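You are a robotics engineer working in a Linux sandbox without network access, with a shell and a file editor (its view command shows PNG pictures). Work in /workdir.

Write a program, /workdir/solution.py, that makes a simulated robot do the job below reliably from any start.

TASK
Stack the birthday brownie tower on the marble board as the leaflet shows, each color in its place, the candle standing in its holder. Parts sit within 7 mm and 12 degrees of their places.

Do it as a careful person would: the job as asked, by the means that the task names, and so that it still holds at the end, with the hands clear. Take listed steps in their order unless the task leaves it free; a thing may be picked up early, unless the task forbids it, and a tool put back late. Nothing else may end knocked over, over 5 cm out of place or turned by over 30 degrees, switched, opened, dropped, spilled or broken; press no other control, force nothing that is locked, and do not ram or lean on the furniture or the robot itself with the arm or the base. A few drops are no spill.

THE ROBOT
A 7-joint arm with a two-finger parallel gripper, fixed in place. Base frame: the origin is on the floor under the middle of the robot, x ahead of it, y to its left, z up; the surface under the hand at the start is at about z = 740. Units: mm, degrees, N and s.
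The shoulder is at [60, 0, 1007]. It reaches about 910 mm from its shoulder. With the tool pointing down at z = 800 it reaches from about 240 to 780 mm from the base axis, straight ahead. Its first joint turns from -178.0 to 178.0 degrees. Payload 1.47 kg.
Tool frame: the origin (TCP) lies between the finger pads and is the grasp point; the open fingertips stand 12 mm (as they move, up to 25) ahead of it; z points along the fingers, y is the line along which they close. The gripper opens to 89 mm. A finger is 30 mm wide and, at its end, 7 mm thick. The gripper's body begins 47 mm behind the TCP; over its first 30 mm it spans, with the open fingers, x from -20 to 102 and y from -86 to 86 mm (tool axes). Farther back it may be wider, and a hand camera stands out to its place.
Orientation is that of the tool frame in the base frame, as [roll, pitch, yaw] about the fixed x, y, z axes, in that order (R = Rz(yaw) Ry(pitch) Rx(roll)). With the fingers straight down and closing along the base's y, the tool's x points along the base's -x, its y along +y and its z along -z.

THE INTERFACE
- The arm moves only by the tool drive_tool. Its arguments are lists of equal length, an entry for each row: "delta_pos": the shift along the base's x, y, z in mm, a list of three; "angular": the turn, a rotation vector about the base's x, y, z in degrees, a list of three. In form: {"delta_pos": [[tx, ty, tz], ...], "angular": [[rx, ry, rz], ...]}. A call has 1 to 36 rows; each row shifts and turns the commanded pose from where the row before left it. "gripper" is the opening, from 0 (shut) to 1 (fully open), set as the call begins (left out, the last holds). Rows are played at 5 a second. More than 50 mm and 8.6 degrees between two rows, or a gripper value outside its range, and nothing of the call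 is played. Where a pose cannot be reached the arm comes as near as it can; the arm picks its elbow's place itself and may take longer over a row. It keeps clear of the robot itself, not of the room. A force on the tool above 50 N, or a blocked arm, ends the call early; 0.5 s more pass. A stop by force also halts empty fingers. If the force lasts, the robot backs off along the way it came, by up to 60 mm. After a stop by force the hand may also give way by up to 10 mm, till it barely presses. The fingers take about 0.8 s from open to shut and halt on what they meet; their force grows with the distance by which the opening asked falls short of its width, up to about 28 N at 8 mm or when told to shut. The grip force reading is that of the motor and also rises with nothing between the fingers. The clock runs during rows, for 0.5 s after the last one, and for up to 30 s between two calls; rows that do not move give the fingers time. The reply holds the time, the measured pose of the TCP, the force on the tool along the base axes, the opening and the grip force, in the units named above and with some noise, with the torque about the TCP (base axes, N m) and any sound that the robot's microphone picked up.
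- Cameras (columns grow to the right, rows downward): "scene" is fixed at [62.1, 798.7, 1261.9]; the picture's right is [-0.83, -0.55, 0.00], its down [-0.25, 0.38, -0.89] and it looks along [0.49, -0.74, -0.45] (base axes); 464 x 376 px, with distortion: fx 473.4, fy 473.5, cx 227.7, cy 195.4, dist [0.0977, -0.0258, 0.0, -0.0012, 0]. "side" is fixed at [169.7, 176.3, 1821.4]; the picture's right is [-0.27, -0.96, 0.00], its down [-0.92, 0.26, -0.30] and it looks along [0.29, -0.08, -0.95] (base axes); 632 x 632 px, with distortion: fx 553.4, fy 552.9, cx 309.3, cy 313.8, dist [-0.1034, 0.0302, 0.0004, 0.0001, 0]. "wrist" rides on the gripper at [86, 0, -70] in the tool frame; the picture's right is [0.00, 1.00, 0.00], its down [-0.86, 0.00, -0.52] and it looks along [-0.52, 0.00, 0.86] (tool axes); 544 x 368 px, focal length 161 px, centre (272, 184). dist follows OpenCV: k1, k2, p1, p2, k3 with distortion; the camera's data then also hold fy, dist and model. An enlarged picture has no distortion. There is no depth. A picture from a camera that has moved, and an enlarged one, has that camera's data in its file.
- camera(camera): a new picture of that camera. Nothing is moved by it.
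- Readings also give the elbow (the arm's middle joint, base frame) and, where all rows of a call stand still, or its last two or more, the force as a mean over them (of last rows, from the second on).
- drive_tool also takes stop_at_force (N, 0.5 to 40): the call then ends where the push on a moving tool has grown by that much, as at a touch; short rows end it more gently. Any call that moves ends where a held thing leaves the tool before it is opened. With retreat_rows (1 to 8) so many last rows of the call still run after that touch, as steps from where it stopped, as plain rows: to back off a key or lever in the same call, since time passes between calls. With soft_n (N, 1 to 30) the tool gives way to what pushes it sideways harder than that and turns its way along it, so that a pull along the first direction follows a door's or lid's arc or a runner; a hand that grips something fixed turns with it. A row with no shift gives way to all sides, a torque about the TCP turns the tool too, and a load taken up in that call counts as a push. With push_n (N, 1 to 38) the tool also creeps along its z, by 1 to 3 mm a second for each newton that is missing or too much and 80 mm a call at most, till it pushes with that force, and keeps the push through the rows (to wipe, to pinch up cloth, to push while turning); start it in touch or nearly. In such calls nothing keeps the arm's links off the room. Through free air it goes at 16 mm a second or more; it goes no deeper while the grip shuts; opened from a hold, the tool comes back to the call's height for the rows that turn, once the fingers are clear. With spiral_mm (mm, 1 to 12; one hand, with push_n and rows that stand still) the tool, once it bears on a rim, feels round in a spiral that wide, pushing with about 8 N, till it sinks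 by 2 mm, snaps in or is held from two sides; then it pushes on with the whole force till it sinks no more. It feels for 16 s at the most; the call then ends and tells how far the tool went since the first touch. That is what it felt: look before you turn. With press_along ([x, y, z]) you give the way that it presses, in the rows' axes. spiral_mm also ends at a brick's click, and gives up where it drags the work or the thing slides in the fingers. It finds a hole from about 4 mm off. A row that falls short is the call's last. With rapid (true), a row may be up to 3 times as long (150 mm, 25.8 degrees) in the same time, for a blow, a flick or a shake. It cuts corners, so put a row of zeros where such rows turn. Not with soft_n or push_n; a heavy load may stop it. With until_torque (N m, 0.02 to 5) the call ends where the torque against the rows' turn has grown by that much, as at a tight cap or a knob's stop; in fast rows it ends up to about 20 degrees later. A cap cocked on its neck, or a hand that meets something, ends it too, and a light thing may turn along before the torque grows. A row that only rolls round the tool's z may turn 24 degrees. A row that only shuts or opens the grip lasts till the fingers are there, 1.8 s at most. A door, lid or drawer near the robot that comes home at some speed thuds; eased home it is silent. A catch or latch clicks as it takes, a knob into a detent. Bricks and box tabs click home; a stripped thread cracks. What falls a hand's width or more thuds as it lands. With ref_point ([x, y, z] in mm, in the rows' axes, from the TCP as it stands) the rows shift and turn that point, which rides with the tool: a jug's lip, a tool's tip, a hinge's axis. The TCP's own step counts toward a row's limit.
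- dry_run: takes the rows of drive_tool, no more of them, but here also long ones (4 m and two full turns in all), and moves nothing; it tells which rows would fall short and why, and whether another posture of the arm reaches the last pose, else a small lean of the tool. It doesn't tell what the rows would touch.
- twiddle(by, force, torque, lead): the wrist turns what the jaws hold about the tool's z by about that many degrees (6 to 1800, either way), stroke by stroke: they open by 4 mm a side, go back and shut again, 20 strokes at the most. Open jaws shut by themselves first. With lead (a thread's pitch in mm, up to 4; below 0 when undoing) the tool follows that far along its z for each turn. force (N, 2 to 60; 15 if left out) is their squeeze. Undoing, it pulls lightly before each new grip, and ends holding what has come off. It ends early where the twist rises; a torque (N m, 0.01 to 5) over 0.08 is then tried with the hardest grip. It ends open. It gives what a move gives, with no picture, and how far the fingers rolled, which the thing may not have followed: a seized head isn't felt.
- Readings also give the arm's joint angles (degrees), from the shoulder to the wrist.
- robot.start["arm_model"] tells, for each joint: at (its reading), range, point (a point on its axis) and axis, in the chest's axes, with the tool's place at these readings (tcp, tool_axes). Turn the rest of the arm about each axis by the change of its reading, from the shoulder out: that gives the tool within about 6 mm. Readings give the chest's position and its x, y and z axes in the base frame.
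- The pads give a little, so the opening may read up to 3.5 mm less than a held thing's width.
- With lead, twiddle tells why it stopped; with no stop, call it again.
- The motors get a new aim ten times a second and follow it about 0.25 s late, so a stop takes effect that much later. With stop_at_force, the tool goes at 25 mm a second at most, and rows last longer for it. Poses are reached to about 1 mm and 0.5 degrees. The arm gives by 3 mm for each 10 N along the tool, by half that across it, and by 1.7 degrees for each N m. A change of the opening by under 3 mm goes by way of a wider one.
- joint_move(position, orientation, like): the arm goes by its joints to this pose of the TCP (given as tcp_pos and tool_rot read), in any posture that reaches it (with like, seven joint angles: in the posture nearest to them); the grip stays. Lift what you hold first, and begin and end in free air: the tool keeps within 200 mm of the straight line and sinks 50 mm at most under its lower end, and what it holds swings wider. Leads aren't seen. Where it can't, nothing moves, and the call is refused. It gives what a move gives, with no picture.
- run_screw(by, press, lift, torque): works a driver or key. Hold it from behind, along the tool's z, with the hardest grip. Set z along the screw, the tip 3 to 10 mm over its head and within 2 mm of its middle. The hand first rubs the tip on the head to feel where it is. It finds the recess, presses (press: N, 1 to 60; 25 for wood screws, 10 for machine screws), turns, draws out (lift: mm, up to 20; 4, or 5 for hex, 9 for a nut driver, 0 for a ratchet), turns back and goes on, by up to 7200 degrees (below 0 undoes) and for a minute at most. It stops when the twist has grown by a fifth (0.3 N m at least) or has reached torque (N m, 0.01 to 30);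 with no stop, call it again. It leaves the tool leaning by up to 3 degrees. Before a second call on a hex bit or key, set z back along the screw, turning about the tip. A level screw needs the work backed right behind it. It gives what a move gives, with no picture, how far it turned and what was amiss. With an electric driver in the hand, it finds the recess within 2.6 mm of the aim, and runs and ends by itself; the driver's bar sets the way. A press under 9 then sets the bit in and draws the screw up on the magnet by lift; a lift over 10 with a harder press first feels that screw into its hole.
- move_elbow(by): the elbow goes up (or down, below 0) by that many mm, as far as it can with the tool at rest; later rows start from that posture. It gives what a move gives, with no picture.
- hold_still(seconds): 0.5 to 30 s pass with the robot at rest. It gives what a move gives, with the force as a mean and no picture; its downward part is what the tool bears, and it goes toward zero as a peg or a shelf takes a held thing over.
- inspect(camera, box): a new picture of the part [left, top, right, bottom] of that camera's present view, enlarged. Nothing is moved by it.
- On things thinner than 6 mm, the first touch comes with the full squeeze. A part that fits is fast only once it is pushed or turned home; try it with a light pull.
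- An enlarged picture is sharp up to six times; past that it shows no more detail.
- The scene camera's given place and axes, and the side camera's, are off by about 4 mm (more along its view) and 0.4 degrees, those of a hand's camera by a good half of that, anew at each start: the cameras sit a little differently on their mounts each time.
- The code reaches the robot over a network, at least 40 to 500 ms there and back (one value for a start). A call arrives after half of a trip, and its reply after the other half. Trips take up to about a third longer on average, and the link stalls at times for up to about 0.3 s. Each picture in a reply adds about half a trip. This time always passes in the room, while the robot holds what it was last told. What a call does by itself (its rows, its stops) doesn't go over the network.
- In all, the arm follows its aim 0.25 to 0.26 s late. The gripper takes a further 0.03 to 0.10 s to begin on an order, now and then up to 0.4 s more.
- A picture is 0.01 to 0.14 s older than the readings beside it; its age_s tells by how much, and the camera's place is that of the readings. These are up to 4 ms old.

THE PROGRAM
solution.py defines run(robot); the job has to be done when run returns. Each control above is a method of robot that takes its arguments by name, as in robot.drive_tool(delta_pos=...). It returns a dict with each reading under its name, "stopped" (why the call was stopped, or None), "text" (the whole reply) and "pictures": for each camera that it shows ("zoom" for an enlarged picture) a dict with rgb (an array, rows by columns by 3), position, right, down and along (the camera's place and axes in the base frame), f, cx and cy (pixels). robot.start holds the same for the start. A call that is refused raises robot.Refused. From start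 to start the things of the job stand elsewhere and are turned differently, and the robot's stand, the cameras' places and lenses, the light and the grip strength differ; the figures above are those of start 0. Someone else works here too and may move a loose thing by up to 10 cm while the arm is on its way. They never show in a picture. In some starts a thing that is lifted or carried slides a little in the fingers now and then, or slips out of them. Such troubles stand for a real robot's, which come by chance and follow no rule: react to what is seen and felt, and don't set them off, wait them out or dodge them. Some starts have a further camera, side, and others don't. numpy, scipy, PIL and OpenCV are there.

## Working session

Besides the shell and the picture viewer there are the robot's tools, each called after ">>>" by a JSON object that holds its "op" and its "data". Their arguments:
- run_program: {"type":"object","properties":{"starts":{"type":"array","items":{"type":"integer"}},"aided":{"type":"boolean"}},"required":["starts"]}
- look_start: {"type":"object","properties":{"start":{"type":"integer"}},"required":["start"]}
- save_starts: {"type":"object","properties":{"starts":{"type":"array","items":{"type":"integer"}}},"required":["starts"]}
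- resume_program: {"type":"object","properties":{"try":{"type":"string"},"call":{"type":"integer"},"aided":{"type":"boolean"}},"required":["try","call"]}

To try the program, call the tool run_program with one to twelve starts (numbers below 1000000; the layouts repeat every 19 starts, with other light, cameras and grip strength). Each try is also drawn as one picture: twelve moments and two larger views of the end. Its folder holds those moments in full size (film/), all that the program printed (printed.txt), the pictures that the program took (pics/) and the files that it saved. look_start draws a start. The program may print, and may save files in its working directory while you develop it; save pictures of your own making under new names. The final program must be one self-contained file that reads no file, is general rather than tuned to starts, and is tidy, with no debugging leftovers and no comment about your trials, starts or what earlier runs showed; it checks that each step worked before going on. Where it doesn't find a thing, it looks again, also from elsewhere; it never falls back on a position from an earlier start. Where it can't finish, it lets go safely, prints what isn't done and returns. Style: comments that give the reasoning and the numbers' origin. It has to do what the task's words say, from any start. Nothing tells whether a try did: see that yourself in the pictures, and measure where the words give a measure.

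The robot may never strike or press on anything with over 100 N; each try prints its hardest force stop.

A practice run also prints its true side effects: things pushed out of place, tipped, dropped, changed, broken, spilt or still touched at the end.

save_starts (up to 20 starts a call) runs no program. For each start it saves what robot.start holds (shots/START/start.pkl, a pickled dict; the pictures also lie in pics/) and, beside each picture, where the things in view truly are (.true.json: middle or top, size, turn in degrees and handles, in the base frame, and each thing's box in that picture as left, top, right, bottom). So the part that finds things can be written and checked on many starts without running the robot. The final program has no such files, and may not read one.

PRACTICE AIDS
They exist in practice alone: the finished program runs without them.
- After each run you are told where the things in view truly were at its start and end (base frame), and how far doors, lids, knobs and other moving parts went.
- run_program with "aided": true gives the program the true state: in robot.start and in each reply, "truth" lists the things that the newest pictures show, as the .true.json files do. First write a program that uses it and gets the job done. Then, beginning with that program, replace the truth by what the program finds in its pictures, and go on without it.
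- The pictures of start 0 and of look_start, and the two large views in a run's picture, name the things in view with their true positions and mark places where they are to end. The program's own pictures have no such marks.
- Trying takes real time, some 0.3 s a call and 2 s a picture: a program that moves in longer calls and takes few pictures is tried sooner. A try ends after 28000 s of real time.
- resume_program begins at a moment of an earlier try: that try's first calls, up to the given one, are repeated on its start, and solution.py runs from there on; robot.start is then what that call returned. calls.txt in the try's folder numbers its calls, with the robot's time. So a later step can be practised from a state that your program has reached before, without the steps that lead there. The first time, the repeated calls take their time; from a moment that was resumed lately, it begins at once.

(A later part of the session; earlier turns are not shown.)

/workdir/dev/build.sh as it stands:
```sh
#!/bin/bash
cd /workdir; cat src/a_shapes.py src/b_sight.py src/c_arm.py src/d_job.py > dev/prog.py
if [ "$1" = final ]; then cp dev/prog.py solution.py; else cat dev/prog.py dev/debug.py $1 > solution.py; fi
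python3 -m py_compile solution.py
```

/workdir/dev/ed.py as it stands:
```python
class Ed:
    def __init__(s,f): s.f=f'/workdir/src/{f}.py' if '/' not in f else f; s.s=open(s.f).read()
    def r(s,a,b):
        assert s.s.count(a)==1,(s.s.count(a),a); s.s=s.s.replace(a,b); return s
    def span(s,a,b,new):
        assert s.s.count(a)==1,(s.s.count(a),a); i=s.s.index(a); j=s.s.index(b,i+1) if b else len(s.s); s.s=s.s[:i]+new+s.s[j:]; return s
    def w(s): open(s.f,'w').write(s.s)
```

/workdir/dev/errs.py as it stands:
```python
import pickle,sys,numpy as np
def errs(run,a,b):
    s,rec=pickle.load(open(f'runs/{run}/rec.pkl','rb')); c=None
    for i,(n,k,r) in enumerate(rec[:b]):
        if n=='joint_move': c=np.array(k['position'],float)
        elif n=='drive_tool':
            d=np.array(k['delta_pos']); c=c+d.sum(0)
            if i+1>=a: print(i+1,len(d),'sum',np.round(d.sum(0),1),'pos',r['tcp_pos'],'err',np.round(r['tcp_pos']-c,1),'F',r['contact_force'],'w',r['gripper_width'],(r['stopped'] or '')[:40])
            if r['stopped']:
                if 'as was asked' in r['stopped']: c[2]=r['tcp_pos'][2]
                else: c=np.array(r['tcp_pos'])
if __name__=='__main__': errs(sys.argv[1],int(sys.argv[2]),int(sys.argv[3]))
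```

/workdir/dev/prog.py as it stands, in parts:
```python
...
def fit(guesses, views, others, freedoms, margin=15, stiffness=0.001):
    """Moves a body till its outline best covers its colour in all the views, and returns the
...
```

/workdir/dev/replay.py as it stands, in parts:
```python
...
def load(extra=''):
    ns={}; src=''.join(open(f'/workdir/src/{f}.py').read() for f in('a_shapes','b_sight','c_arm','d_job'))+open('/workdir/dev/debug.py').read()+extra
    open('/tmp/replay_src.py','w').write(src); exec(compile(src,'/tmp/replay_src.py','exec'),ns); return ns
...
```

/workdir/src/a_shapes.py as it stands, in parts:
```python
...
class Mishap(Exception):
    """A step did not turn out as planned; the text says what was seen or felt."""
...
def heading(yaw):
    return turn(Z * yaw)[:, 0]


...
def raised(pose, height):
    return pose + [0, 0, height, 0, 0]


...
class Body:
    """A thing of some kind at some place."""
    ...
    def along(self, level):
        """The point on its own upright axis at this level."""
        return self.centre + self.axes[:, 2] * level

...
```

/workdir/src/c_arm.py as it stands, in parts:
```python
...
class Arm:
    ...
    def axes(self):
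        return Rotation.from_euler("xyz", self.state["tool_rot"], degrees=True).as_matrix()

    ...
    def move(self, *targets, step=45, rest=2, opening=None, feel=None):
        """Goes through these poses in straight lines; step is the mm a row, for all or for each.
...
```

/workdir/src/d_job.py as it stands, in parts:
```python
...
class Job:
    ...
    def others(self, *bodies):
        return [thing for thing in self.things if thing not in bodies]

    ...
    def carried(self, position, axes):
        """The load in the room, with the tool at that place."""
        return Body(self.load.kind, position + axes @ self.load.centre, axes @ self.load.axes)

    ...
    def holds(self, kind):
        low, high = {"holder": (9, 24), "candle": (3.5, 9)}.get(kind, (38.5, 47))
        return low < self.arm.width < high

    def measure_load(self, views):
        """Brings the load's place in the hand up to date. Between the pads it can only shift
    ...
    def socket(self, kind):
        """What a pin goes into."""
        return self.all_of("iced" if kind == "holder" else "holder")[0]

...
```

```bash
cd /workdir && python3 - <<'E'
import pickle,numpy as np
for run in ('014_start9','014_start17','013_start1'):
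    s,rec=pickle.load(open(f'runs/{run}/rec.pkl','rb')); c=None; out=[]
    for i,(n,k,r) in enumerate(rec):
        if n=='joint_move': c=np.array(k['position'],float); out.append(f'{i+1}:JM')
        elif n=='drive_tool':
            d=np.array(k['delta_pos']); c=c+d.sum(0)
            if 'stop_at_force' in k: out.append(f"{i+1}:{np.round(r['tcp_pos']-c,1)[:2].tolist()}{'S' if r['stopped'] else ''}")
            if r['stopped']:
                if 'as was asked' in r['stopped']: c[2]=r['tcp_pos'][2]; last=r['stopped']
                else: c=np.array(r['tcp_pos'])
    print(run,' '.join(out))
print(last)
E
python3 dev/errs.py 014_start9 153 189 | cut -c1-100
```

```text
014_start9 1:JM 16:JM 28:[-0.5, 1.1] 36:JM 50:[-0.8, -0.6] 56:[0.1, -0.3]S 65:[0.0, -0.1] 71:[1.1, -0.3]S 80:[0.3, -0.7] 86:[0.1, 0.1]S 95:[-0.7, 0.0] 101:[-0.5, -0.5]S 112:[0.5, -0.7] 118:[-0.6, -0.7]S 140:[0.0, -0.4] 153:[0.1, -0.4]S 183:[-0.3, 1.7] 196:[-0.4, 2.4]S 211:JM
014_start17 1:JM 16:JM 32:[-1.0, 0.9] 38:[-0.8, -0.4]S 47:[-0.9, -0.6] 53:[0.1, -0.4] 58:JM 64:[1.0, 0.3] 68:[0.5, 0.3]S 77:[0.8, -0.2] 83:[1.8, -0.8]S 92:[0.5, 0.0] 96:[1.1, 0.2]S 105:[1.0, -0.8] 111:[-0.2, -0.1]S 120:[0.9, 0.0] 124:[0.5, 0.1]S 135:[1.1, 0.0] 141:[1.2, 1.2]S 181:JM 223:JM
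013_start1 1:JM 16:JM 28:[0.1, 0.6] 34:[-0.2, 1.2]S 43:[0.2, 0.6] 49:[0.4, 1.2]S 58:[-0.2, 1.4] 64:[-0.2, 0.3]S 73:[0.2, 0.6] 79:[1.1, 0.9]S 90:[0.9, 1.3] 96:[0.7, 1.3]S 119:[0.8, 1.0] 132:[1.5, 1.0]S 162:JM 189:JM 216:JM
stopped in row 18: the force on the tool changed by as much as was asked; the commanded pose now lies on the row's line, as far along as the tool got
153 21 sum [  0.   0. -21.] pos [594.1, 9.9, 846.6] err [ 0.1 -0.4  2.7] F [0.3, -0.6, -0.1] w 12.7 
154 1 sum [0. 0. 0.] pos [593.3, 10.5, 846.7] err [-0.7  0.2  0.1] F [1.3, -0.5, 0.6] w 22.2 
155 4 sum [ 0.   0.  28.3] pos [593.4, 10.1, 875.4] err [-0.6 -0.2  0.5] F [-0.2, 0.4, -0.2] w 22.2 
157 21 sum [ 7.6 -9.3 43. ] pos [602.2, 1.9, 918.3] err [0.6 0.9 0.4] F [-0.1, 0.7, 0.3] w 88.7 
160 14 sum [-18.3  13.   -0.1] pos [584.0, 14.0, 917.8] err [0.7 0.  0. ] F [0.5, -0.6, -0.1] w 88.7
163 14 sum [15.6 12.7  0.1] pos [599.3, 28.3, 918.3] err [0.3 1.6 0.5] F [-0.9, 0.0, 0.5] w 88.7 
165 10 sum [-34.4 -51.6 -42. ] pos [565.2, -23.8, 876.2] err [0.6 1.1 0.4] F [0.1, 0.8, 0.6] w 60.0 
168 23 sum [ 152.8 -186.3   10.5] pos [716.7, -211.0, 887.0] err [-0.7  0.2  0.7] F [-0.8, -0.1, 1.0
173 10 sum [-60.  144.7 -30.8] pos [658.4, -66.1, 855.7] err [1.  0.4 0.3] F [0.1, 0.3, 0.0] w 88.8 
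176 17 sum [ -59.5 -212.3    0. ] pos [596.9, -279.2, 856.1] err [-1.  -0.4  0.6] F [0.0, 0.2, 0.1] 
179 11 sum [113.3  82.4  -9.5] pos [711.0, -195.9, 845.2] err [-0.3  0.6 -0.7] F [0.2, -1.2, -0.4] w
182 3 sum [ 0.3 -1.1  0.4] pos [710.9, -197.2, 845.2] err [-0.6  0.4 -1.1] F [0.1, -0.8, 0.1] w 32.1
183 13 sum [  0.    0.  -46.9] pos [711.2, -195.9, 800.0] err [-0.3  1.7  0.6] F [0.2, 0.4, 0.6] w 3
184 1 sum [0. 0. 0.] pos [711.5, -195.9, 799.2] err [-0.   1.7 -0.2] F [0.3, 0.4, 0.7] w 6.4 
185 4 sum [ 0.  0. 24.] pos [710.9, -197.2, 824.0] err [-0.6  0.4  0.6] F [-0.2, -0.2, -0.5] w 6.4 
186 13 sum [-117.1  206.6   76.3] pos [592.4, 11.5, 901.0] err [-2.   2.5  1.3] F [0.9, 0.2, -0.8] w
189 4 sum [  1.1  -2.6 -11.6] pos [594.5, 8.5, 888.4] err [-1.1  2.1  0.3] F [0.6, 0.5, 0.4] w 6.4 
```

```bash
cd /workdir && python3 - <<'E'
import sys; sys.path.insert(0,'dev')
from ed import Ed
Ed('b_sight').r("((-0.75 - u - v) / 2,)","((-0.55 - u - v) / 2,)").r("-0.7, -0.6). A pixel","-0.4 and less in both). A pixel").w()
e=Ed('d_job')
e.r('''        """Up, across and down, no higher than it takes to pass everything by 9 mm, or at a pinch by 4."""''','''        """Up, across and down, no higher than it takes to pass everything by 14 mm, which is as
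        far as a load can slide in the fingers. At a pinch 4 mm will do."""''').r("itertools.product((9, 4),","itertools.product((14, 4),")
e.span('''    def measure_load(self, views):''','''    def upright_tilt''','''    def measure_load(self, views, noise=0.0):
        """Brings the load's place in the hand up to date. Between the pads it can only shift
        along them, most readily downwards, and turn about the line of closing."""
        arm = self.arm
        if not self.holds(self.load.kind):
            raise Mishap(f"the {self.load.kind} is no longer in the hand")
        ahead, across = heading(arm.aim[3]), arm.axes[:, 1]
        freedoms = [np.r_[ahead * 2, 0, 0, 0], np.r_[Z * -4, 0, 0, 0], np.r_[0, 0, 0, across * 4]]
        expected = self.carried(arm.position, arm.axes)
        found = fit([expected], views, self.things, freedoms, margin=25, stiffness=0.001 if len(views) > 1 else 0.004)
        if found.match > 0.5 and np.linalg.norm(found.centre - expected.centre) > noise:
            self.load = Body(found.kind, arm.axes.T @ (found.centre - arm.position), arm.axes.T @ found.axes)
        return found

''')
e.r("square = self.measure_load([view])","square = self.measure_load([view], noise=4)")
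e.span('''        found = fit(guesses, [side], self.others(socket), shifts, margin=30)''','''    # ------------------------------------------------------------ the whole''','''        for guesses in (guesses, [socket]):     # roughly, then finely
            found = fit(guesses, [side], self.others(socket), shifts, margin=30)
            side.position = side.position - (found.centre - socket.centre)
        return views + [side] * bool(found.match > 0.6)

    def line_up(self, point, level):
        """Brings the load's end over a point. The arm heeds no change under 1 mm, so each
        correction goes by way of a pose 3 mm higher."""
        arm = self.arm
        for gain in (1, 0.8, 0.6, 0.5, 0.5, 0.5, 0.5, 0.5):
            error = point - self.carried(arm.position, arm.axes).along(level)
            if np.hypot(*error[:2]) < 0.45 and abs(error[2]) < 2:
                return
            pose = arm.aim + np.r_[gain * error, 0, 0]
            arm.move(raised(pose, 3), pose, step=3)

''')
e.w()
E
dev/build.sh
```

```text
(no output)
```

>>> {"op": "run_program", "data": {"starts": [17,22], "aided": true}}

```text
start 17: the program ran to its end; ended at 457 s after 354 calls; force stops 0; side effects: none; picture: runs/016_start17/film.png
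truly, at the start (base frame, mm): marble board middle [596.0, 8.0, 749.0], turned -92.0 degrees; fudge brownie middle [603.0, 300.0, 758.0], turned -87.0 degrees; blondie middle [539.0, -321.0, 758.0], turned -72.0 degrees; blondie middle [593.0, 446.0, 758.0], turned -84.0 degrees; blondie middle [444.0, -275.0, 758.0], turned -74.0 degrees; blondie middle [684.0, 233.0, 758.0], turned -90.0 degrees; fudge brownie middle [493.0, -182.0, 758.0], turned -69.0 degrees; fudge brownie middle [674.0, 378.0, 758.0], turned -84.0 degrees; fudge brownie middle [467.0, -344.0, 758.0], turned -72.0 degrees; fudge brownie middle [598.0, 373.0, 758.0], turned -83.0 degrees; red velvet square middle [490.0, -414.0, 758.0], turned -71.0 degrees; fudge brownie middle [679.0, 305.0, 758.0], turned -81.0 degrees; fudge brownie middle [516.0, -251.0, 758.0], turned -75.0 degrees; red velvet square middle [421.0, -206.0, 758.0], turned -71.0 degrees; iced square middle [608.0, 227.0, 758.0], turned -86.0 degrees; candle holder middle [863.0, -82.0, 762.0], turned -112.0 degrees
truly, at the end (base frame, mm): marble board middle [596.0, 8.0, 749.0], turned -92.0 degrees; fudge brownie middle [650.0, -55.0, 772.0], turned -93.0 degrees; blondie middle [599.0, 64.0, 772.0], turned -3.0 degrees; blondie middle [592.0, -50.0, 772.0], turned -2.0 degrees; blondie middle [537.0, 12.0, 772.0], turned -92.0 degrees; blondie middle [651.0, 6.0, 772.0], turned -93.0 degrees; fudge brownie middle [595.0, 8.0, 772.0], turned -3.0 degrees; fudge brownie middle [625.0, 37.0, 800.0], turned -92.0 degrees; fudge brownie middle [567.0, -17.0, 800.0], turned -92.0 degrees; fudge brownie middle [536.0, -47.0, 772.0], turned -92.0 degrees; red velvet square middle [566.0, 41.0, 800.0], turned -2.0 degrees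; fudge brownie middle [655.0, 65.0, 772.0], turned -93.0 degrees; fudge brownie middle [541.0, 70.0, 772.0], turned -92.0 degrees; red velvet square middle [623.0, -20.0, 800.0], turned -2.0 degrees; iced square middle [597.0, 9.0, 828.0], turned -92.0 degrees; candle holder middle [598.0, 9.0, 842.0], turned -149.0 degrees
The tower stands, with holder and candle.
calls 354 t 457 cpu 8

start 22: the program ran to its end; ended at 476 s after 354 calls; force stops 0; side effects: none; picture: runs/016_start22/film.png
truly, at the start (base frame, mm): marble board middle [618.0, 16.0, 749.0], turned -88.0 degrees; fudge brownie middle [537.0, 273.0, 758.0], turned -73.0 degrees; blondie middle [578.0, -333.0, 758.0], turned -68.0 degrees; blondie middle [491.0, 412.0, 758.0], turned -70.0 degrees; blondie middle [480.0, -295.0, 758.0], turned -70.0 degrees; blondie middle [632.0, 228.0, 758.0], turned -75.0 degrees; fudge brownie middle [522.0, -198.0, 758.0], turned -65.0 degrees; fudge brownie middle [586.0, 367.0, 758.0], turned -70.0 degrees; fudge brownie middle [507.0, -362.0, 758.0], turned -68.0 degrees; fudge brownie middle [514.0, 343.0, 758.0], turned -68.0 degrees; red velvet square middle [535.0, -430.0, 758.0], turned -67.0 degrees; fudge brownie middle [609.0, 297.0, 758.0], turned -67.0 degrees; fudge brownie middle [550.0, -266.0, 758.0], turned -71.0 degrees; red velvet square middle [452.0, -227.0, 758.0], turned -67.0 degrees; iced square middle [560.0, 204.0, 758.0], turned -72.0 degrees; candle holder middle [834.0, -131.0, 762.0], turned -95.0 degrees
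truly, at the end (base frame, mm): marble board middle [618.0, 16.0, 749.0], turned -88.0 degrees; fudge brownie middle [618.0, 16.0, 772.0], turned -89.0 degrees; blondie middle [620.0, -43.0, 772.0], turned 1.0 degrees; blondie middle [558.0, 16.0, 772.0], turned -88.0 degrees; blondie middle [616.0, 70.0, 772.0], turned 2.0 degrees; blondie middle [674.0, 17.0, 772.0], turned -88.0 degrees; fudge brownie middle [563.0, -46.0, 772.0], turned -89.0 degrees; fudge brownie middle [560.0, 74.0, 772.0], turned -88.0 degrees; fudge brownie middle [589.0, -14.0, 800.0], turned -88.0 degrees; fudge brownie middle [676.0, -43.0, 772.0], turned -88.0 degrees; red velvet square middle [588.0, 47.0, 800.0], turned -88.0 degrees; fudge brownie middle [674.0, 77.0, 772.0], turned -88.0 degrees; fudge brownie middle [645.0, 44.0, 800.0], turned -88.0 degrees; red velvet square middle [646.0, -11.0, 800.0], turned 2.0 degrees; iced square middle [615.0, 16.0, 828.0], turned -88.0 degrees; candle holder middle [615.0, 17.0, 842.0], turned -45.0 degrees
The tower stands, with holder and candle.
calls 354 t 476 cpu 9
```

```bash
cd /workdir; cp dev/prog.py dev/good1.py; for s in 17 22; do echo == $s; grep -v " j \| dry \|fit \(search\|board_s\|find\)" runs/016_start$s/trace.txt | grep "fill\|lower\|fit refit.*772\|plant\|examine\|measure_load [hc]\|line_up\|park" | cut -c1-150 | awk 'NR%1==0' | grep -v "fit refit" | tail -62 | head -70; done | grep -v "lower \|fill " ; grep -c dry runs/016_start*/trace.txt; grep "fill" runs/016_start*/trace.txt | cut -d' ' -f4 | tr '\n' ' '
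```

```text
== 17
[244 t=327] plant holder
[246 t=330]    fit plant hole [595.7, 9.1, 842.1] yaw 0.0 lean 0.0 m 0.89 s 0.93 d [-0.6, 0.2, 0.0] 
[246 t=330] examine holder
[257 t=340]    fit examine holder [863.3, -82.4, 762.0] yaw 1.7 lean 2.4 m 0.93 s 0.98 d [2.3, 0.6, -0.2] err [0.3, -0.4, -0.0] 23.7 tilt 0
[268 t=352]    fit measure_load holder [594.3, 8.7, 872.3] yaw 144.1 lean 3.5 m 0.91 s 0.47 d [0.3, -0.2, 1.5] err [0.3, -0.3, 1.3] 22.1 tilt 2
[271 t=354]    fit measure_load holder [594.3, 9.8, 863.5] yaw 144.1 lean 0.2 m 0.91 s 0.47 d [0.1, -0.1, -0.1] err [0.3, -0.2, 1.5] 22.1 tilt 1
[274 t=355]    fit measure_load holder [594.4, 9.6, 863.4] yaw 144.1 lean 0.3 m 0.91 s 0.47 d [0.0, -0.0, -0.1] err [0.4, -0.4, 1.4] 22.1 tilt 1
[274 t=355] line_up [595.67, 9.09, 845.14] -15.0
[280 t=367] examine holder
[289 t=378]    fit examine holder [596.1, 9.6, 841.6] yaw 2.1 lean 1.3 m 0.93 s 0.96 d [-0.5, 0.1, -0.5] err [0.1, -0.4, -0.4] -29.9 tilt 0
[289 t=378] plant candle
[291 t=383]    fit plant hole [596.4, 9.5, 856.6] yaw 0.0 lean 0.0 m 0.92 s 0.93 d [-0.0, 0.1, 0.0] 
[291 t=383] examine candle
[302 t=393]    fit examine candle [843.2, -130.5, 773.6] yaw 1.6 lean 0.1 m 0.89 s 0.87 d [0.2, 3.5, -2.5] 
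[313 t=406]    fit measure_load candle [593.1, 12.4, 901.8] yaw 144.3 lean 2.4 m 0.90 s 0.56 d [0.1, -0.0, 1.6] 
[316 t=408]    fit measure_load candle [593.1, 11.4, 893.3] yaw 144.3 lean 0.3 m 0.89 s 0.58 d [0.0, -0.0, -0.0] 
[319 t=409]    fit measure_load candle [594.5, 11.5, 892.6] yaw 144.3 lean 0.6 m 0.90 s 0.57 d [0.1, -0.1, -0.0] 
[322 t=410]    fit measure_load candle [594.6, 11.3, 893.3] yaw 144.3 lean 0.1 m 0.90 s 0.59 d [-0.1, 0.1, 0.1] 
[323 t=412] line_up [596.41, 9.54, 859.61] -30.0
[330 t=419]    fit measure_load candle [597.9, 9.0, 894.1] yaw 144.3 lean 0.3 m 0.91 s 0.58 d [-0.4, 0.3, -0.5] 
[330 t=419] line_up [596.41, 9.54, 859.61] -30.0
[339 t=434] examine candle
[350 t=450]    fit examine candle [597.5, 8.6, 873.9] yaw 1.4 lean 0.7 m 0.87 s 1.00 d [0.7, -0.4, 3.0] 
== 22
[238 t=328] plant holder
[240 t=332]    fit plant hole [615.6, 16.1, 842.0] yaw 0.0 lean 0.0 m 0.90 s 0.93 d [-0.9, 0.3, 0.0] 
[240 t=332] examine holder
[251 t=344]    fit examine holder [833.8, -130.6, 762.7] yaw 3.5 lean 4.0 m 0.93 s 0.96 d [-3.2, 0.4, 0.7] err [-0.2, 0.4, 0.7] 8.5 tilt 0
[262 t=358]    fit measure_load holder [616.5, 17.6, 872.5] yaw -130.2 lean 5.2 m 0.93 s 0.52 d [0.2, 0.2, 1.1] err [0.5, 0.6, 1.5] 4.8 tilt 4
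[265 t=359]    fit measure_load holder [616.4, 17.2, 863.8] yaw -130.1 lean 0.4 m 0.94 s 0.53 d [0.1, 0.2, 0.3] err [0.4, 0.2, 1.8] 4.9 tilt 1
[265 t=359] line_up [615.57, 16.14, 845.0] -15.0
[271 t=371] examine holder
[280 t=384]    fit examine holder [614.5, 15.9, 842.0] yaw 3.1 lean 4.2 m 0.93 s 0.96 d [-0.8, -0.7, 0.0] err [-0.5, -0.1, 0.0] -41.9 tilt 0
[280 t=384] plant candle
[282 t=388]    fit plant hole [614.6, 15.9, 857.0] yaw 0.0 lean 0.0 m 0.89 s 0.93 d [-0.4, -1.0, 0.0] 
[282 t=388] examine candle
[293 t=401]    fit examine candle [829.2, -184.4, 773.1] yaw 7.5 lean 0.2 m 0.89 s 0.85 d [-1.8, 0.6, -2.9] 
[304 t=415]    fit measure_load candle [613.6, 15.8, 901.8] yaw -130.5 lean 2.1 m 0.89 s 0.56 d [0.2, 0.2, 2.3] 
[307 t=417]    fit measure_load candle [613.4, 16.0, 893.5] yaw -130.1 lean 0.5 m 0.88 s 0.57 d [0.0, 0.0, 0.6] 
[307 t=417] line_up [614.61, 15.93, 859.98] -30.0
[312 t=422]    fit measure_load candle [614.2, 17.1, 893.5] yaw -130.1 lean 1.0 m 0.89 s 0.56 d [-0.1, -0.1, 0.0] 
[312 t=422] line_up [614.61, 15.93, 859.98] -30.0
[317 t=427]    fit measure_load candle [614.2, 16.4, 892.9] yaw -130.1 lean 1.5 m 0.91 s 0.57 d [-0.3, -0.4, -0.6] 
[320 t=429]    fit measure_load candle [613.7, 17.3, 894.0] yaw -130.1 lean 0.3 m 0.90 s 0.58 d [-0.1, -0.1, 0.1] 
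[323 t=430]    fit measure_load candle [613.7, 17.4, 894.0] yaw -130.1 lean 0.3 m 0.90 s 0.59 d [0.0, 0.0, 0.0] 
[326 t=432]    fit measure_load candle [613.7, 17.3, 893.9] yaw -130.1 lean 0.3 m 0.90 s 0.59 d [-0.0, -0.0, -0.1] 
[327 t=434] line_up [615.31, 15.93, 859.98] -30.0
[332 t=438]    fit measure_load candle [614.8, 16.2, 893.7] yaw -130.1 lean 0.4 m 0.90 s 0.60 d [0.2, 0.2, 0.1] 
[332 t=438] line_up [613.91, 15.93, 859.98] -30.0
[341 t=455] examine candle
[350 t=468]    fit examine candle [615.1, 17.2, 874.0] yaw 0.7 lean 0.7 m 0.88 s 0.97 d [1.2, 1.5, 2.0] 
runs/016_start17/trace.txt:4
runs/016_start22/trace.txt:4
0 1 2 3 4 5 6 7 8 9 10 11 12 13 0 1 2 3 4 5 6 7 8 9 10 11 12 13 
```

View /workdir/runs/016_start17/film.png

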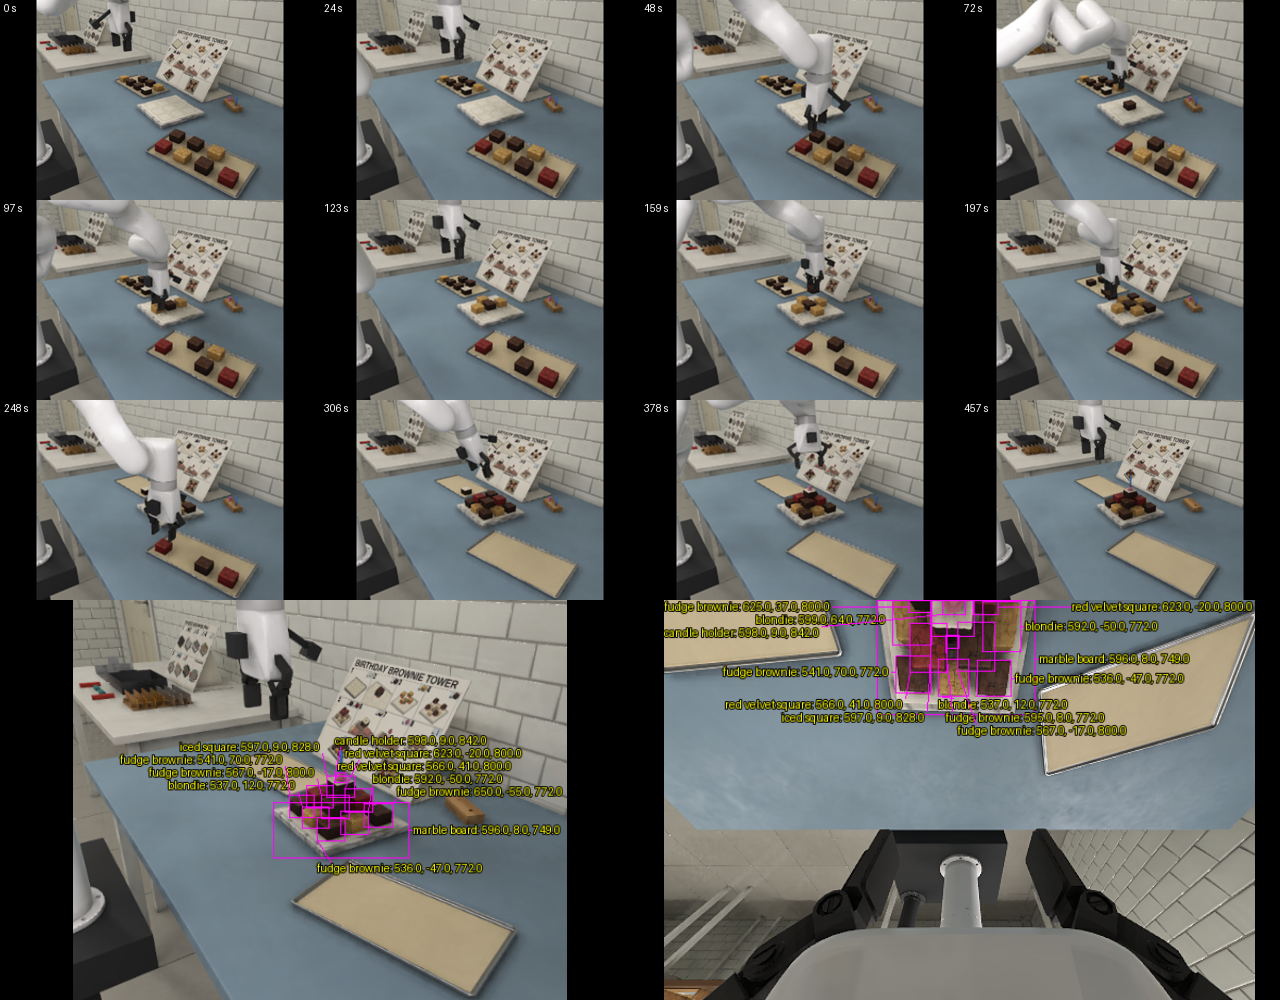

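```bash
cd /workdir; ls; ls dev src; wc -l src/*.py; cat dev/build.sh; cat src/a_shapes.py
```

```text
__pycache__
dev
pics
runs
sheet.py
shots
solution.py
src
start0
dev:
base.py
base2.py
build.sh
cls.py
cstats.py
debug.py
e1.py
e2.py
e3.py
e4.py
e5.py
e6.py
ed.py
errs.py
explib.py
good1.py
ld.py
mont.py
off1.py
off2.py
pics.py
prog.py
replay.py
short.py
t1.py
t2.py

src:
a_shapes.py
b_sight.py
c_arm.py
d_job.py
  196 src/a_shapes.py
  248 src/b_sight.py
  125 src/c_arm.py
  682 src/d_job.py
 1251 total
#!/bin/bash
cd /workdir; cat src/a_shapes.py src/b_sight.py src/c_arm.py src/d_job.py > dev/prog.py
if [ "$1" = final ]; then cp dev/prog.py solution.py; else cat dev/prog.py dev/debug.py $1 > solution.py; fi
python3 -m py_compile solution.py
"""Stacks the birthday brownie tower on the marble board, with holder and candle.

The program keeps a model of everything on the table as simple solids. It places each
solid by fitting its outline to the colours in the pictures, plans the hand's way against
the same solids, and always does the first step of the leaflet that the model shows as
not done. So a thing that was moved or has slipped is simply found and fetched again.

Units: mm, degrees, N. A pose of the hand is [x, y, z, yaw, tilt]: at yaw 0 the fingers
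close along y with the camera on the far side, and tilt swings the fingertips towards
the camera's side. The line of closing is always level.
"""
import collections
import copy
import heapq
import itertools

import cv2
import numpy as np
from scipy.ndimage import map_coordinates
from scipy.optimize import least_squares, minimize
from scipy.spatial.transform import Rotation

X, Y, Z = np.eye(3)
CORNERS = np.array(list(itertools.product((-1.0, 1.0), repeat=3)))


class Mishap(Exception):
    """A step did not turn out as planned; the text says what was seen or felt."""


# ---------------------------------------------------------------- geometry

def turn(vector):
    """Rotation matrix of a rotation vector in degrees."""
    return cv2.Rodrigues(np.radians(np.asarray(vector, float)))[0]


def attitude(yaw, tilt):
    return turn(Z * yaw) @ turn(Y * -tilt) @ np.diag([1.0, -1.0, -1.0])


def heading(yaw):
    return turn(Z * yaw)[:, 0]


def bearing(vector):
    return np.degrees(np.arctan2(vector[1], vector[0]))


def wrap(angle, period=360):
    return (angle + period / 2) % period - period / 2


def raised(pose, height):
    return pose + [0, 0, height, 0, 0]


def apart(a, b):
    """Level distance between two points."""
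    return np.hypot(a[0] - b[0], a[1] - b[1])


def block(half, bevel=0.0, level=0.0):
    """Corner points of a block with bevelled edges."""
    return np.vstack([CORNERS * (np.array(half) - bevel * (1 - axis)) for axis in (X, Y, Z)]) + Z * level


def lathe(*rings):
    """Points of a convex round solid, from (radius, level) pairs."""
    return np.array([heading(a) * radius + Z * level for radius, level in rings for a in range(0, 360, 20)])


def gap(ours, theirs):
    """Least gap between two lists of boxes (centre, axes, half size), by separating axes."""
    pairs = np.indices((len(ours), len(theirs))).reshape(2, -1)
    (ca, ra, ha), (cb, rb, hb) = ([np.array(field)[index] for field in zip(*boxes)]
                                  for boxes, index in zip((ours, theirs), pairs))
    rows_a, rows_b = ra.transpose(0, 2, 1), rb.transpose(0, 2, 1)
    crossed = np.cross(rows_a[:, :, None], rows_b[:, None]).reshape(-1, 9, 3)
    axes = np.concatenate([rows_a, rows_b, crossed], axis=1)
    length = np.linalg.norm(axes, axis=2)
    room = (abs(axes @ (cb - ca)[..., None]) - abs(axes @ ra) @ ha[..., None] - abs(axes @ rb) @ hb[..., None])[..., 0]
    return np.where(length > 0.01, room / (length + 1e-9), -np.inf).max(axis=1).min()


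# ---------------------------------------------------------------- the things

# Sizes of the kit, as measured in enlarged pictures.
SIDE, HIGH = 42.0, 28.0         # a square
PITCH, CELL = 57.0, 47.0        # the gold outlines on the board
SQUARE_HALF = (SIDE / 2, SIDE / 2, HIGH / 2)
SQUARE = block((20.5, 20.5, 13.6), bevel=1.8)   # its rounded, lumpy outline shows a little smaller
SQUARES = ("fudge", "blondie", "red", "iced")
PINS = ("holder", "candle")

# For each kind: half its size, and its convex parts with their colours. The origin is the
# middle and z is up. The holder's flange has its underside at the origin.
KINDS = {
    "fudge": (SQUARE_HALF, [("brown", SQUARE)]),
    "blondie": (SQUARE_HALF, [("yellow", SQUARE)]),
    "red": (SQUARE_HALF, [("red", SQUARE)]),
    "iced": (SQUARE_HALF, [("brown", SQUARE), ("white", block((20, 20, 0.3), level=13.4))]),
    "holder": ((11, 11, 15), [("pink", lathe((0.6, -15), (2, -10), (2, 0))),
                              ("pink", lathe((10.4, 0), (10.4, 2.5))),
                              ("pink", lathe((6.5, 2.5), (6.5, 15)))]),
    "candle": ((3.5, 3.5, 30), [("blue", lathe((2.5, -30), (3.3, -29), (3.3, 25.5), (1, 30)))]),
    "hole": ((3.7, 3.7, 0), [("dark", lathe((3.7, 0)))]),
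    "stand": ((50, 20, 11), [("yellow", block((50, 20, 11)))]),
    "board": ((105, 105, 9), [("white", block((105, 105, 9)))]),
    # An A3 card that leans back by 30 degrees on a folded foot; its box takes in all behind it.
    "leaflet": ((80, 210, 148.5), [("white", np.array([(x, y, z) for y in (-210, 210)
                                                       for x, z in ((-80, -148.5), (-80, 148.5), (80, -56))]))]),
}

# The leaflet's steps 2 to 6 in their order: kind, steps of the grid away from the robot
# and to its left, layer.
PLAN = [("fudge", 0, 0, 0),
        ("blondie", 1, 0, 0), ("blondie", -1, 0, 0), ("blondie", 0, 1, 0), ("blondie", 0, -1, 0),
        ("fudge", 1, 1, 0), ("fudge", 1, -1, 0), ("fudge", -1, 1, 0), ("fudge", -1, -1, 0),
        ("fudge", 0.5, 0.5, 1), ("red", 0.5, -0.5, 1), ("fudge", -0.5, -0.5, 1), ("red", -0.5, 0.5, 1),
        ("iced", 0, 0, 2)]


class Body:
    """A thing of some kind at some place."""

    def __init__(self, kind, centre, axes=np.eye(3), floor=-np.inf):
        self.kind, self.centre, self.axes = kind, np.array(centre, float), axes
        self.half = np.array(KINDS[kind][0], float)
        self.floor = floor      # what is below this level is stuck in a hole, out of sight
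        self.match = 0.0        # of the last fit: overlap of outline and colour, 0 to 1
        self.seen = 0.0         # of the last fit: the share of the outline that was in sight
        self.sure = False       # whether it is known how it lies

    def moved(self, shift, spin=(0, 0, 0)):
        other = copy.copy(self)
        other.centre, other.axes = self.centre + shift, turn(spin) @ self.axes
        return other

    def become(self, other):
        vars(self).update(vars(other))

    def parts(self):
        return [(colour, np.maximum(points @ self.axes.T + self.centre, [-np.inf, -np.inf, self.floor]))
                for colour, points in KINDS[self.kind][1]]

    def along(self, level):
        """The point on its own upright axis at this level."""
        return self.centre + self.axes[:, 2] * level

    @property
    def box(self):
        return self.centre, self.axes, self.half

    @property
    def top(self):
        return self.centre[2] + abs(self.axes[2]) @ self.half

    @property
    def bottom(self):
        return max(2 * self.centre[2] - self.top, self.floor)

    @property
    def yaw(self):
        return bearing(self.axes[:, 0])

    @property
    def lean(self):
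        """Angle from upright. A plain square is the same either way up."""
        up = self.axes[2, 2]
        return np.degrees(np.arccos(min(1.0, up if self.kind in ("iced",) + PINS else abs(up))))


def fingertip(width):
    """How far the fingertips stand ahead of the TCP (felt by touching the table)."""
    return np.interp(width, [0, 12, 42, 50, 60, 89], [25, 25.3, 24, 23.2, 21.2, 12.5])


def hand_boxes(position, axes, width):
    """The hand as boxes, measured in side views: those that the wrist camera can see, and those behind it."""
    tip, inner = fingertip(width), width / 2
    finger = [(15, 0, 7, tip - 42, tip),            # blade
              (10, 0, 14, tip - 42, tip - 7.5),     # rib on its back
              (15, 2, 22, tip - 55, tip - 30),      # knuckle
              (15, 6, 45, -47, tip - 50)]           # link
    spans = [((-x, side * (inner + y0), z0), (x, side * (inner + y1), z1))
             for x, y0, y1, z0, z1 in finger for side in (1, -1)]
    spans.append(((-20, -45, -55), (20, 45, -38)))  # palm
    elbows = 55 + 0.35 * width
    behind = [((-10, -elbows, -85), (10, elbows, -35)),     # the links' outer joints
              ((-38, -52, -280), (38, 52, -55)),            # body and wrist
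              ((-57, -18, -125), (108, 18, -58))]           # the camera on its stalk, and a box opposite
    return [[(position + axes @ np.mean(span, axis=0), axes, abs(np.subtract(*span)) / 2) for span in group]
            for group in (spans, behind)]
```

```bash
cd /workdir; cat src/b_sight.py
```

```text
# ---------------------------------------------------------------- sight

# Colours, taken relative to the board's white paper so that light and colour cast drop out:
# u = log(red / green), v = log(green / blue), light = log(red). Each limit lies midway
# between the colours it parts (table u -0.17, v -0.14; parchment 0.05, 0.15; fudge 0.11 to
# 0.36, up to 0.2; blondie and wood 0.2, 0.4; red 0.5 and more, 0; pink 0.6, -0.3; candle
# -0.4 and less in both). A pixel has the colour where all the margins are above zero.
COLOURS = {
    "brown": lambda u, v, light: (u - 0.08, 0.47 - u, v + 0.12, (-0.5 - light) / 4,
                                  0.6 * u + 0.035 - v + 0.1 * np.clip(-1.3 - light, 0, 2)),
    "yellow": lambda u, v, light: (u - 0.09, 0.5 - u, v - 0.23, v - 0.6 * u - 0.1),
    "red": lambda u, v, light: (u - 0.45, v + 0.17),
    "white": lambda u, v, light: (u + v + 0.15 + light.clip(0), 0.1 - u, 0.085 - v, (light + 1.1) / 4),
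    "pink": lambda u, v, light: (u - 0.22, -0.1 - v),
    "blue": lambda u, v, light: ((-0.55 - u - v) / 2,),
    "dark": lambda u, v, light: ((-1.3 - light) / 8,),
}
SOFTNESS = 0.04     # about the grain of u and v in dark places

# Ways in which a fit may shift (first three) and turn a body, each with its first step.
SLIDE = [[4, 0, 0, 0, 0, 0], [0, 4, 0, 0, 0, 0]]
RISE = [[0, 0, 4, 0, 0, 0]]
SPIN = [[0, 0, 0, 0, 0, 8]]
TIP = [[0, 0, 0, 8, 0, 0], [0, 0, 0, 0, 8, 0]]


class View:
    """A picture with its camera's place. The camera's axes are the rows right, down, along."""

    def __init__(self, picture, position, axes, white, hand=()):
        self.rgb = cv2.GaussianBlur(picture["rgb"].astype(np.float32), (0, 0), 0.8)
        self.position, self.axes, self.white = position, axes, white
        self.hand = [CORNERS * half @ turned.T + centre for centre, turned, half in hand]
        self.f = picture["f"]
        self.middle = np.array([picture["cx"], picture["cy"]]) - 0.5    # pixel centres are at whole numbers
        self.maps = {}

    def project(self, points):
        local = (points - self.position) @ self.axes.T
        return local[..., :2] / np.maximum(local[..., 2:], 1.0) * self.f + self.middle

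    def cast(self, pixels, level):
        """Where the rays through these pixels meet a level plane."""
        rays = np.c_[(pixels - self.middle) / self.f, np.ones(len(pixels))] @ self.axes
        return self.position + rays * ((level - self.position[2]) / rays[:, 2:])

    def distance(self, point):
        return np.linalg.norm(point - self.position)

    def scale(self, point):
        """Pixels to the mm at this point."""
        return self.f / max((point - self.position) @ self.axes[2], 20.0)

    def sample(self, image, points):
        """The image's values where these points show; 0 outside the picture."""
        pixels = self.project(points)
        return map_coordinates(image, [pixels[..., 1], pixels[..., 0]], order=1)

    def logs(self):
        red, green, blue = np.moveaxis(np.log((self.rgb + 4) / (self.white + 4)), 2, 0).astype(np.float32)
        return red - green, green - blue, red

    def colour(self, name):
        """+1 where a pixel has that colour, -1 where it has not."""
        if name not in self.maps:
            self.maps[name] = np.clip(np.min(COLOURS[name](*self.logs()), axis=0) / SOFTNESS, -1, 1)
        return self.maps[name]

    def cover(self, solids, margin=0.0):
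        """Mask of the pixels that these convex solids cover, widened by a margin in mm."""
        mask = np.zeros(self.rgb.shape[:2], np.uint8)
        for points in solids:
            # What lies behind the camera is cut off, 10 mm in front of the lens.
            depth = (points - self.position) @ self.axes[2] - 10
            i, j = np.nonzero((depth[:, None] > 0) & (depth <= 0))
            cuts = points[i] + (points[j] - points[i]) * (depth[i] / (depth[i] - depth[j]))[:, None]
            points = np.vstack([points[depth > 0], cuts])
            if len(points):
                hull = cv2.convexHull(np.rint(self.project(points)).astype(np.int32))
                cv2.fillConvexPoly(mask, hull, 1)
                cv2.polylines(mask, [hull], True, 1, int(np.clip(2 * margin * self.scale(points.mean(axis=0)), 1, 60)))
        return mask > 0

    def evidence(self, name, others, body=None):
        """The colour's map, cleared where it says nothing about the body: on the hand, on
        other things of that colour, and where things in front may hide it."""
        def in_front(other):
            nearer = self.distance(other.centre) < self.distance(body.centre)
            return other.top > body.bottom + 4 and (nearer or other.bottom > body.top - 4)

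        votes = self.colour(name).copy()
        fronts = [other for other in others if body is not None and in_front(other)]
        hidden = self.cover([points for other in fronts for _, points in other.parts()], 1)
        votes[hidden] = np.maximum(votes[hidden], 0)
        explained = np.zeros(votes.shape, bool)
        printed = body is None or body.kind not in PINS     # the leaflet shows all, but the pins only as specks
        for other in sorted(others, key=lambda other: (other.bottom // 12, -self.distance(other.centre))):
            for colour, points in other.parts():
                if colour == name or (printed and other.kind == "leaflet"):
                    explained |= self.cover([points], 2)
                else:
                    explained &= ~self.cover([points])
        votes[explained & (votes > 0)] = 0
        votes[self.cover(self.hand, 0.3)] = 0
        return votes


class Window:
    """The part of a view round one body, resampled so that every fit costs about the same."""
    SIZE = 160

    def __init__(self, view, body, others, margin):
        self.view = view
        self.colours = sorted({colour for colour, _ in KINDS[body.kind][1]})
        pixels = view.project(np.vstack([points for _, points in body.parts()]))
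        limit = view.rgb.shape[1::-1]
        low, high = np.clip(pixels.min(axis=0), 0, limit), np.clip(pixels.max(axis=0), 0, limit)
        span = max(high - low) + 2 * margin * view.scale(body.centre)
        self.corner, self.zoom = (low + high - span) / 2, self.SIZE / span
        warp = np.c_[np.eye(2), -self.corner] * self.zoom
        self.votes = np.dstack([cv2.warpAffine(view.evidence(name, others, body), warp, (self.SIZE, self.SIZE))
                                for name in self.colours])
        self.area = max(self.paint(body).sum(), 100.0)

    def paint(self, body):
        """The body as it would show, a layer for each colour, the nearer parts on top."""
        canvas = np.zeros(self.votes.shape, np.uint8)
        parts = body.parts()
        if len(self.colours) > 1:
            parts.sort(key=lambda part: -self.view.distance(part[1].mean(axis=0)))
        for colour, points in parts:
            sixteenths = (self.view.project(points) - self.corner) * self.zoom * 16
            cv2.fillConvexPoly(canvas, cv2.convexHull(sixteenths.astype(np.int32)),
                               [255 * (name == colour) for name in self.colours], cv2.LINE_AA, 4)
        return canvas * np.float32(1 / 255)

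    def score(self, body):
        return np.vdot(self.paint(body), self.votes) / self.area

    def tally(self, body):
        """Areas: coloured inside the outline, in sight inside it, coloured just outside it."""
        inside = self.paint(body)
        reach = 2 * int(max(2, 6 * self.view.scale(body.centre) * self.zoom)) + 1
        whole = inside.sum(axis=2)
        ring = (cv2.dilate(whole, np.ones((reach, reach))) - whole)[..., None]
        coloured = np.maximum(self.votes, 0)
        return np.array([(inside * coloured).sum(), (inside * abs(self.votes)).sum(), (ring * coloured).sum()]) / self.area


def fit(guesses, views, others, freedoms, margin=15, stiffness=0.001):
    """Moves a body till its outline best covers its colour in all the views, and returns the
    best outcome of these first guesses. The stiffness keeps it where the views can't tell."""
    windows = [Window(view, guesses[0], others, margin) for view in views]
    freedoms = np.array(freedoms, float)

    def settle(guess, size, fineness):
        def placed(steps):
            return guess.moved(*np.split(steps @ freedoms, 2))

        def cost(steps):
            body = placed(steps)
            return stiffness * steps @ steps - np.mean([window.score(body) for window in windows])

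        steps = np.zeros(len(freedoms))
        for spread in size:     # a fresh simplex gets the search out of a narrow valley
            simplex = steps + spread * np.vstack([np.zeros_like(steps), np.eye(len(steps))])
            best = minimize(cost, steps, method="Nelder-Mead",
                            options={"initial_simplex": simplex, "xatol": fineness, "fatol": 1.0})
            steps = best.x
        return best.fun, placed(steps)

    if len(guesses) > 1:
        guesses = [min((settle(guess, [1.5], 0.15) for guess in guesses), key=lambda outcome: outcome[0])[1]]
    body = settle(guesses[0], [1.0, -0.4], 0.02)[1]
    coloured, in_sight, spilt = np.mean([window.tally(body) for window in windows], axis=0)
    body.match, body.seen = coloured / (in_sight + spilt + 1e-6), in_sight
    return body


def peaks(views, colours, others, size, levels):
    """Yields the places where all views show a patch of these colours, best first."""
    cell = 3.0
    grid = np.stack(np.meshgrid(np.arange(330, 1000, cell), np.arange(-620, 620, cell), 0.0, indexing="ij"), -1)[:, :, 0]
    votes = [np.max([view.evidence(name, others) for name in colours], axis=0).clip(0) for view in views]
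    width = int(size / cell) | 1
    layers = []
    for level in levels:
        total = sum(cv2.remap(vote, view.project(grid + Z * level).astype(np.float32), None, cv2.INTER_LINEAR)
                    for view, vote in zip(views, votes))
        # Rays through like things in a row also meet in the air, so the lower place counts more.
        layers.append(cv2.blur(total / len(views), (width, width)) * (1 - 0.001 * (level - levels[0])))
    layers = np.array(layers)
    while layers.max() > 0.5 / len(views):
        k, i, j = np.unravel_index(layers.argmax(), layers.shape)
        yield grid[i, j] + Z * levels[k]
        layers[:, np.linalg.norm(grid - grid[i, j], axis=2) < 30] = -1


def find_board(view, table):
    """The board is the white square frame, 210 mm across, with no white just outside it."""
    cell = 4.0
    grid = np.stack(np.meshgrid(np.arange(250, 1000, cell), np.arange(-450, 450, cell), table + 18.0, indexing="ij"), -1)[:, :, 0]
    white = view.sample(view.colour("white"), grid)
    offsets = (np.moveaxis(np.indices((81, 81)), 0, 2) - 40) * cell
    outcomes = []
    for yaw in range(-45, 45, 5):
        ring = abs(offsets @ turn(Z * yaw)[:2, :2]).max(axis=2)
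        frame, outside = (ring > 82) & (ring < 102), (ring > 108) & (ring < 118)
        score = cv2.filter2D(white, -1, frame / frame.sum() - outside / outside.sum())
        outcomes.append((score.max(), yaw, score.argmax()))
    _, yaw, index = max(outcomes)
    return fit([Body("board", grid.reshape(-1, 3)[index] - Z * 9, turn(Z * yaw))], [view], [], SLIDE + SPIN)


def grid_marks():
    """Points on the gold outlines and the directions across them, in the board's frame."""
    cells, sides = (-PITCH, 0, PITCH), (-CELL / 2, CELL / 2)
    marks = np.array([(a + side, b + step, 9) for a in cells for b in cells for side in sides for step in range(-16, 17, 8)])
    return np.vstack([marks, marks[:, [1, 0, 2]]]), np.repeat([X, Y], len(marks), axis=0)


def find_marks(view, board):
    """Finds the gold outlines near where the board should have them: (which marks, pixels)."""
    marks, across = grid_marks()
    offsets = np.arange(-16, 16.01, 0.25)
    lines = marks[:, None] + across[:, None] * offsets[:, None]
    gold = view.logs()[1]
    gold[view.cover(view.hand, 3)] = np.nan
    profile = np.mean([view.sample(gold, (lines + np.cross(across, Z)[:, None] * step) @ board.axes.T + board.centre)
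                       for step in (-3, -1.5, 0, 1.5, 3)], axis=0)
    # A line is yellower than the paper 2 mm to either side of it.
    ridge = np.nan_to_num(profile - np.maximum(np.roll(profile, 8, 1), np.roll(profile, -8, 1))).clip(0)
    ridge[:, abs(offsets) > 14] = 0
    # Lines are only 10 mm apart, so all of one direction first vote on a common shift.
    for group in (across[:, 0] == 1, across[:, 1] == 1):
        common = offsets[np.convolve(ridge[group].sum(axis=0), np.hanning(13), "same").argmax()]
        ridge[group] *= abs(offsets - common) < 4
    found = ridge.max(axis=1) > max(0.012, 0.2 * np.percentile(ridge.max(axis=1), 80))
    weights = (ridge - 0.3 * ridge.max(axis=1, keepdims=True)).clip(0)[found]
    spots = marks[found] + across[found] * (weights @ offsets / weights.sum(axis=1))[:, None]
    return found, view.project(spots @ board.axes.T + board.centre)


def paper_colour(view, board):
    spots = np.array([(a, b, 9) for a in np.arange(-70, 71, 7) for b in np.arange(-70, 71, 7)]) @ board.axes.T + board.centre
    return np.array([np.median(view.sample(view.rgb[..., k], spots)) for k in range(3)])
```

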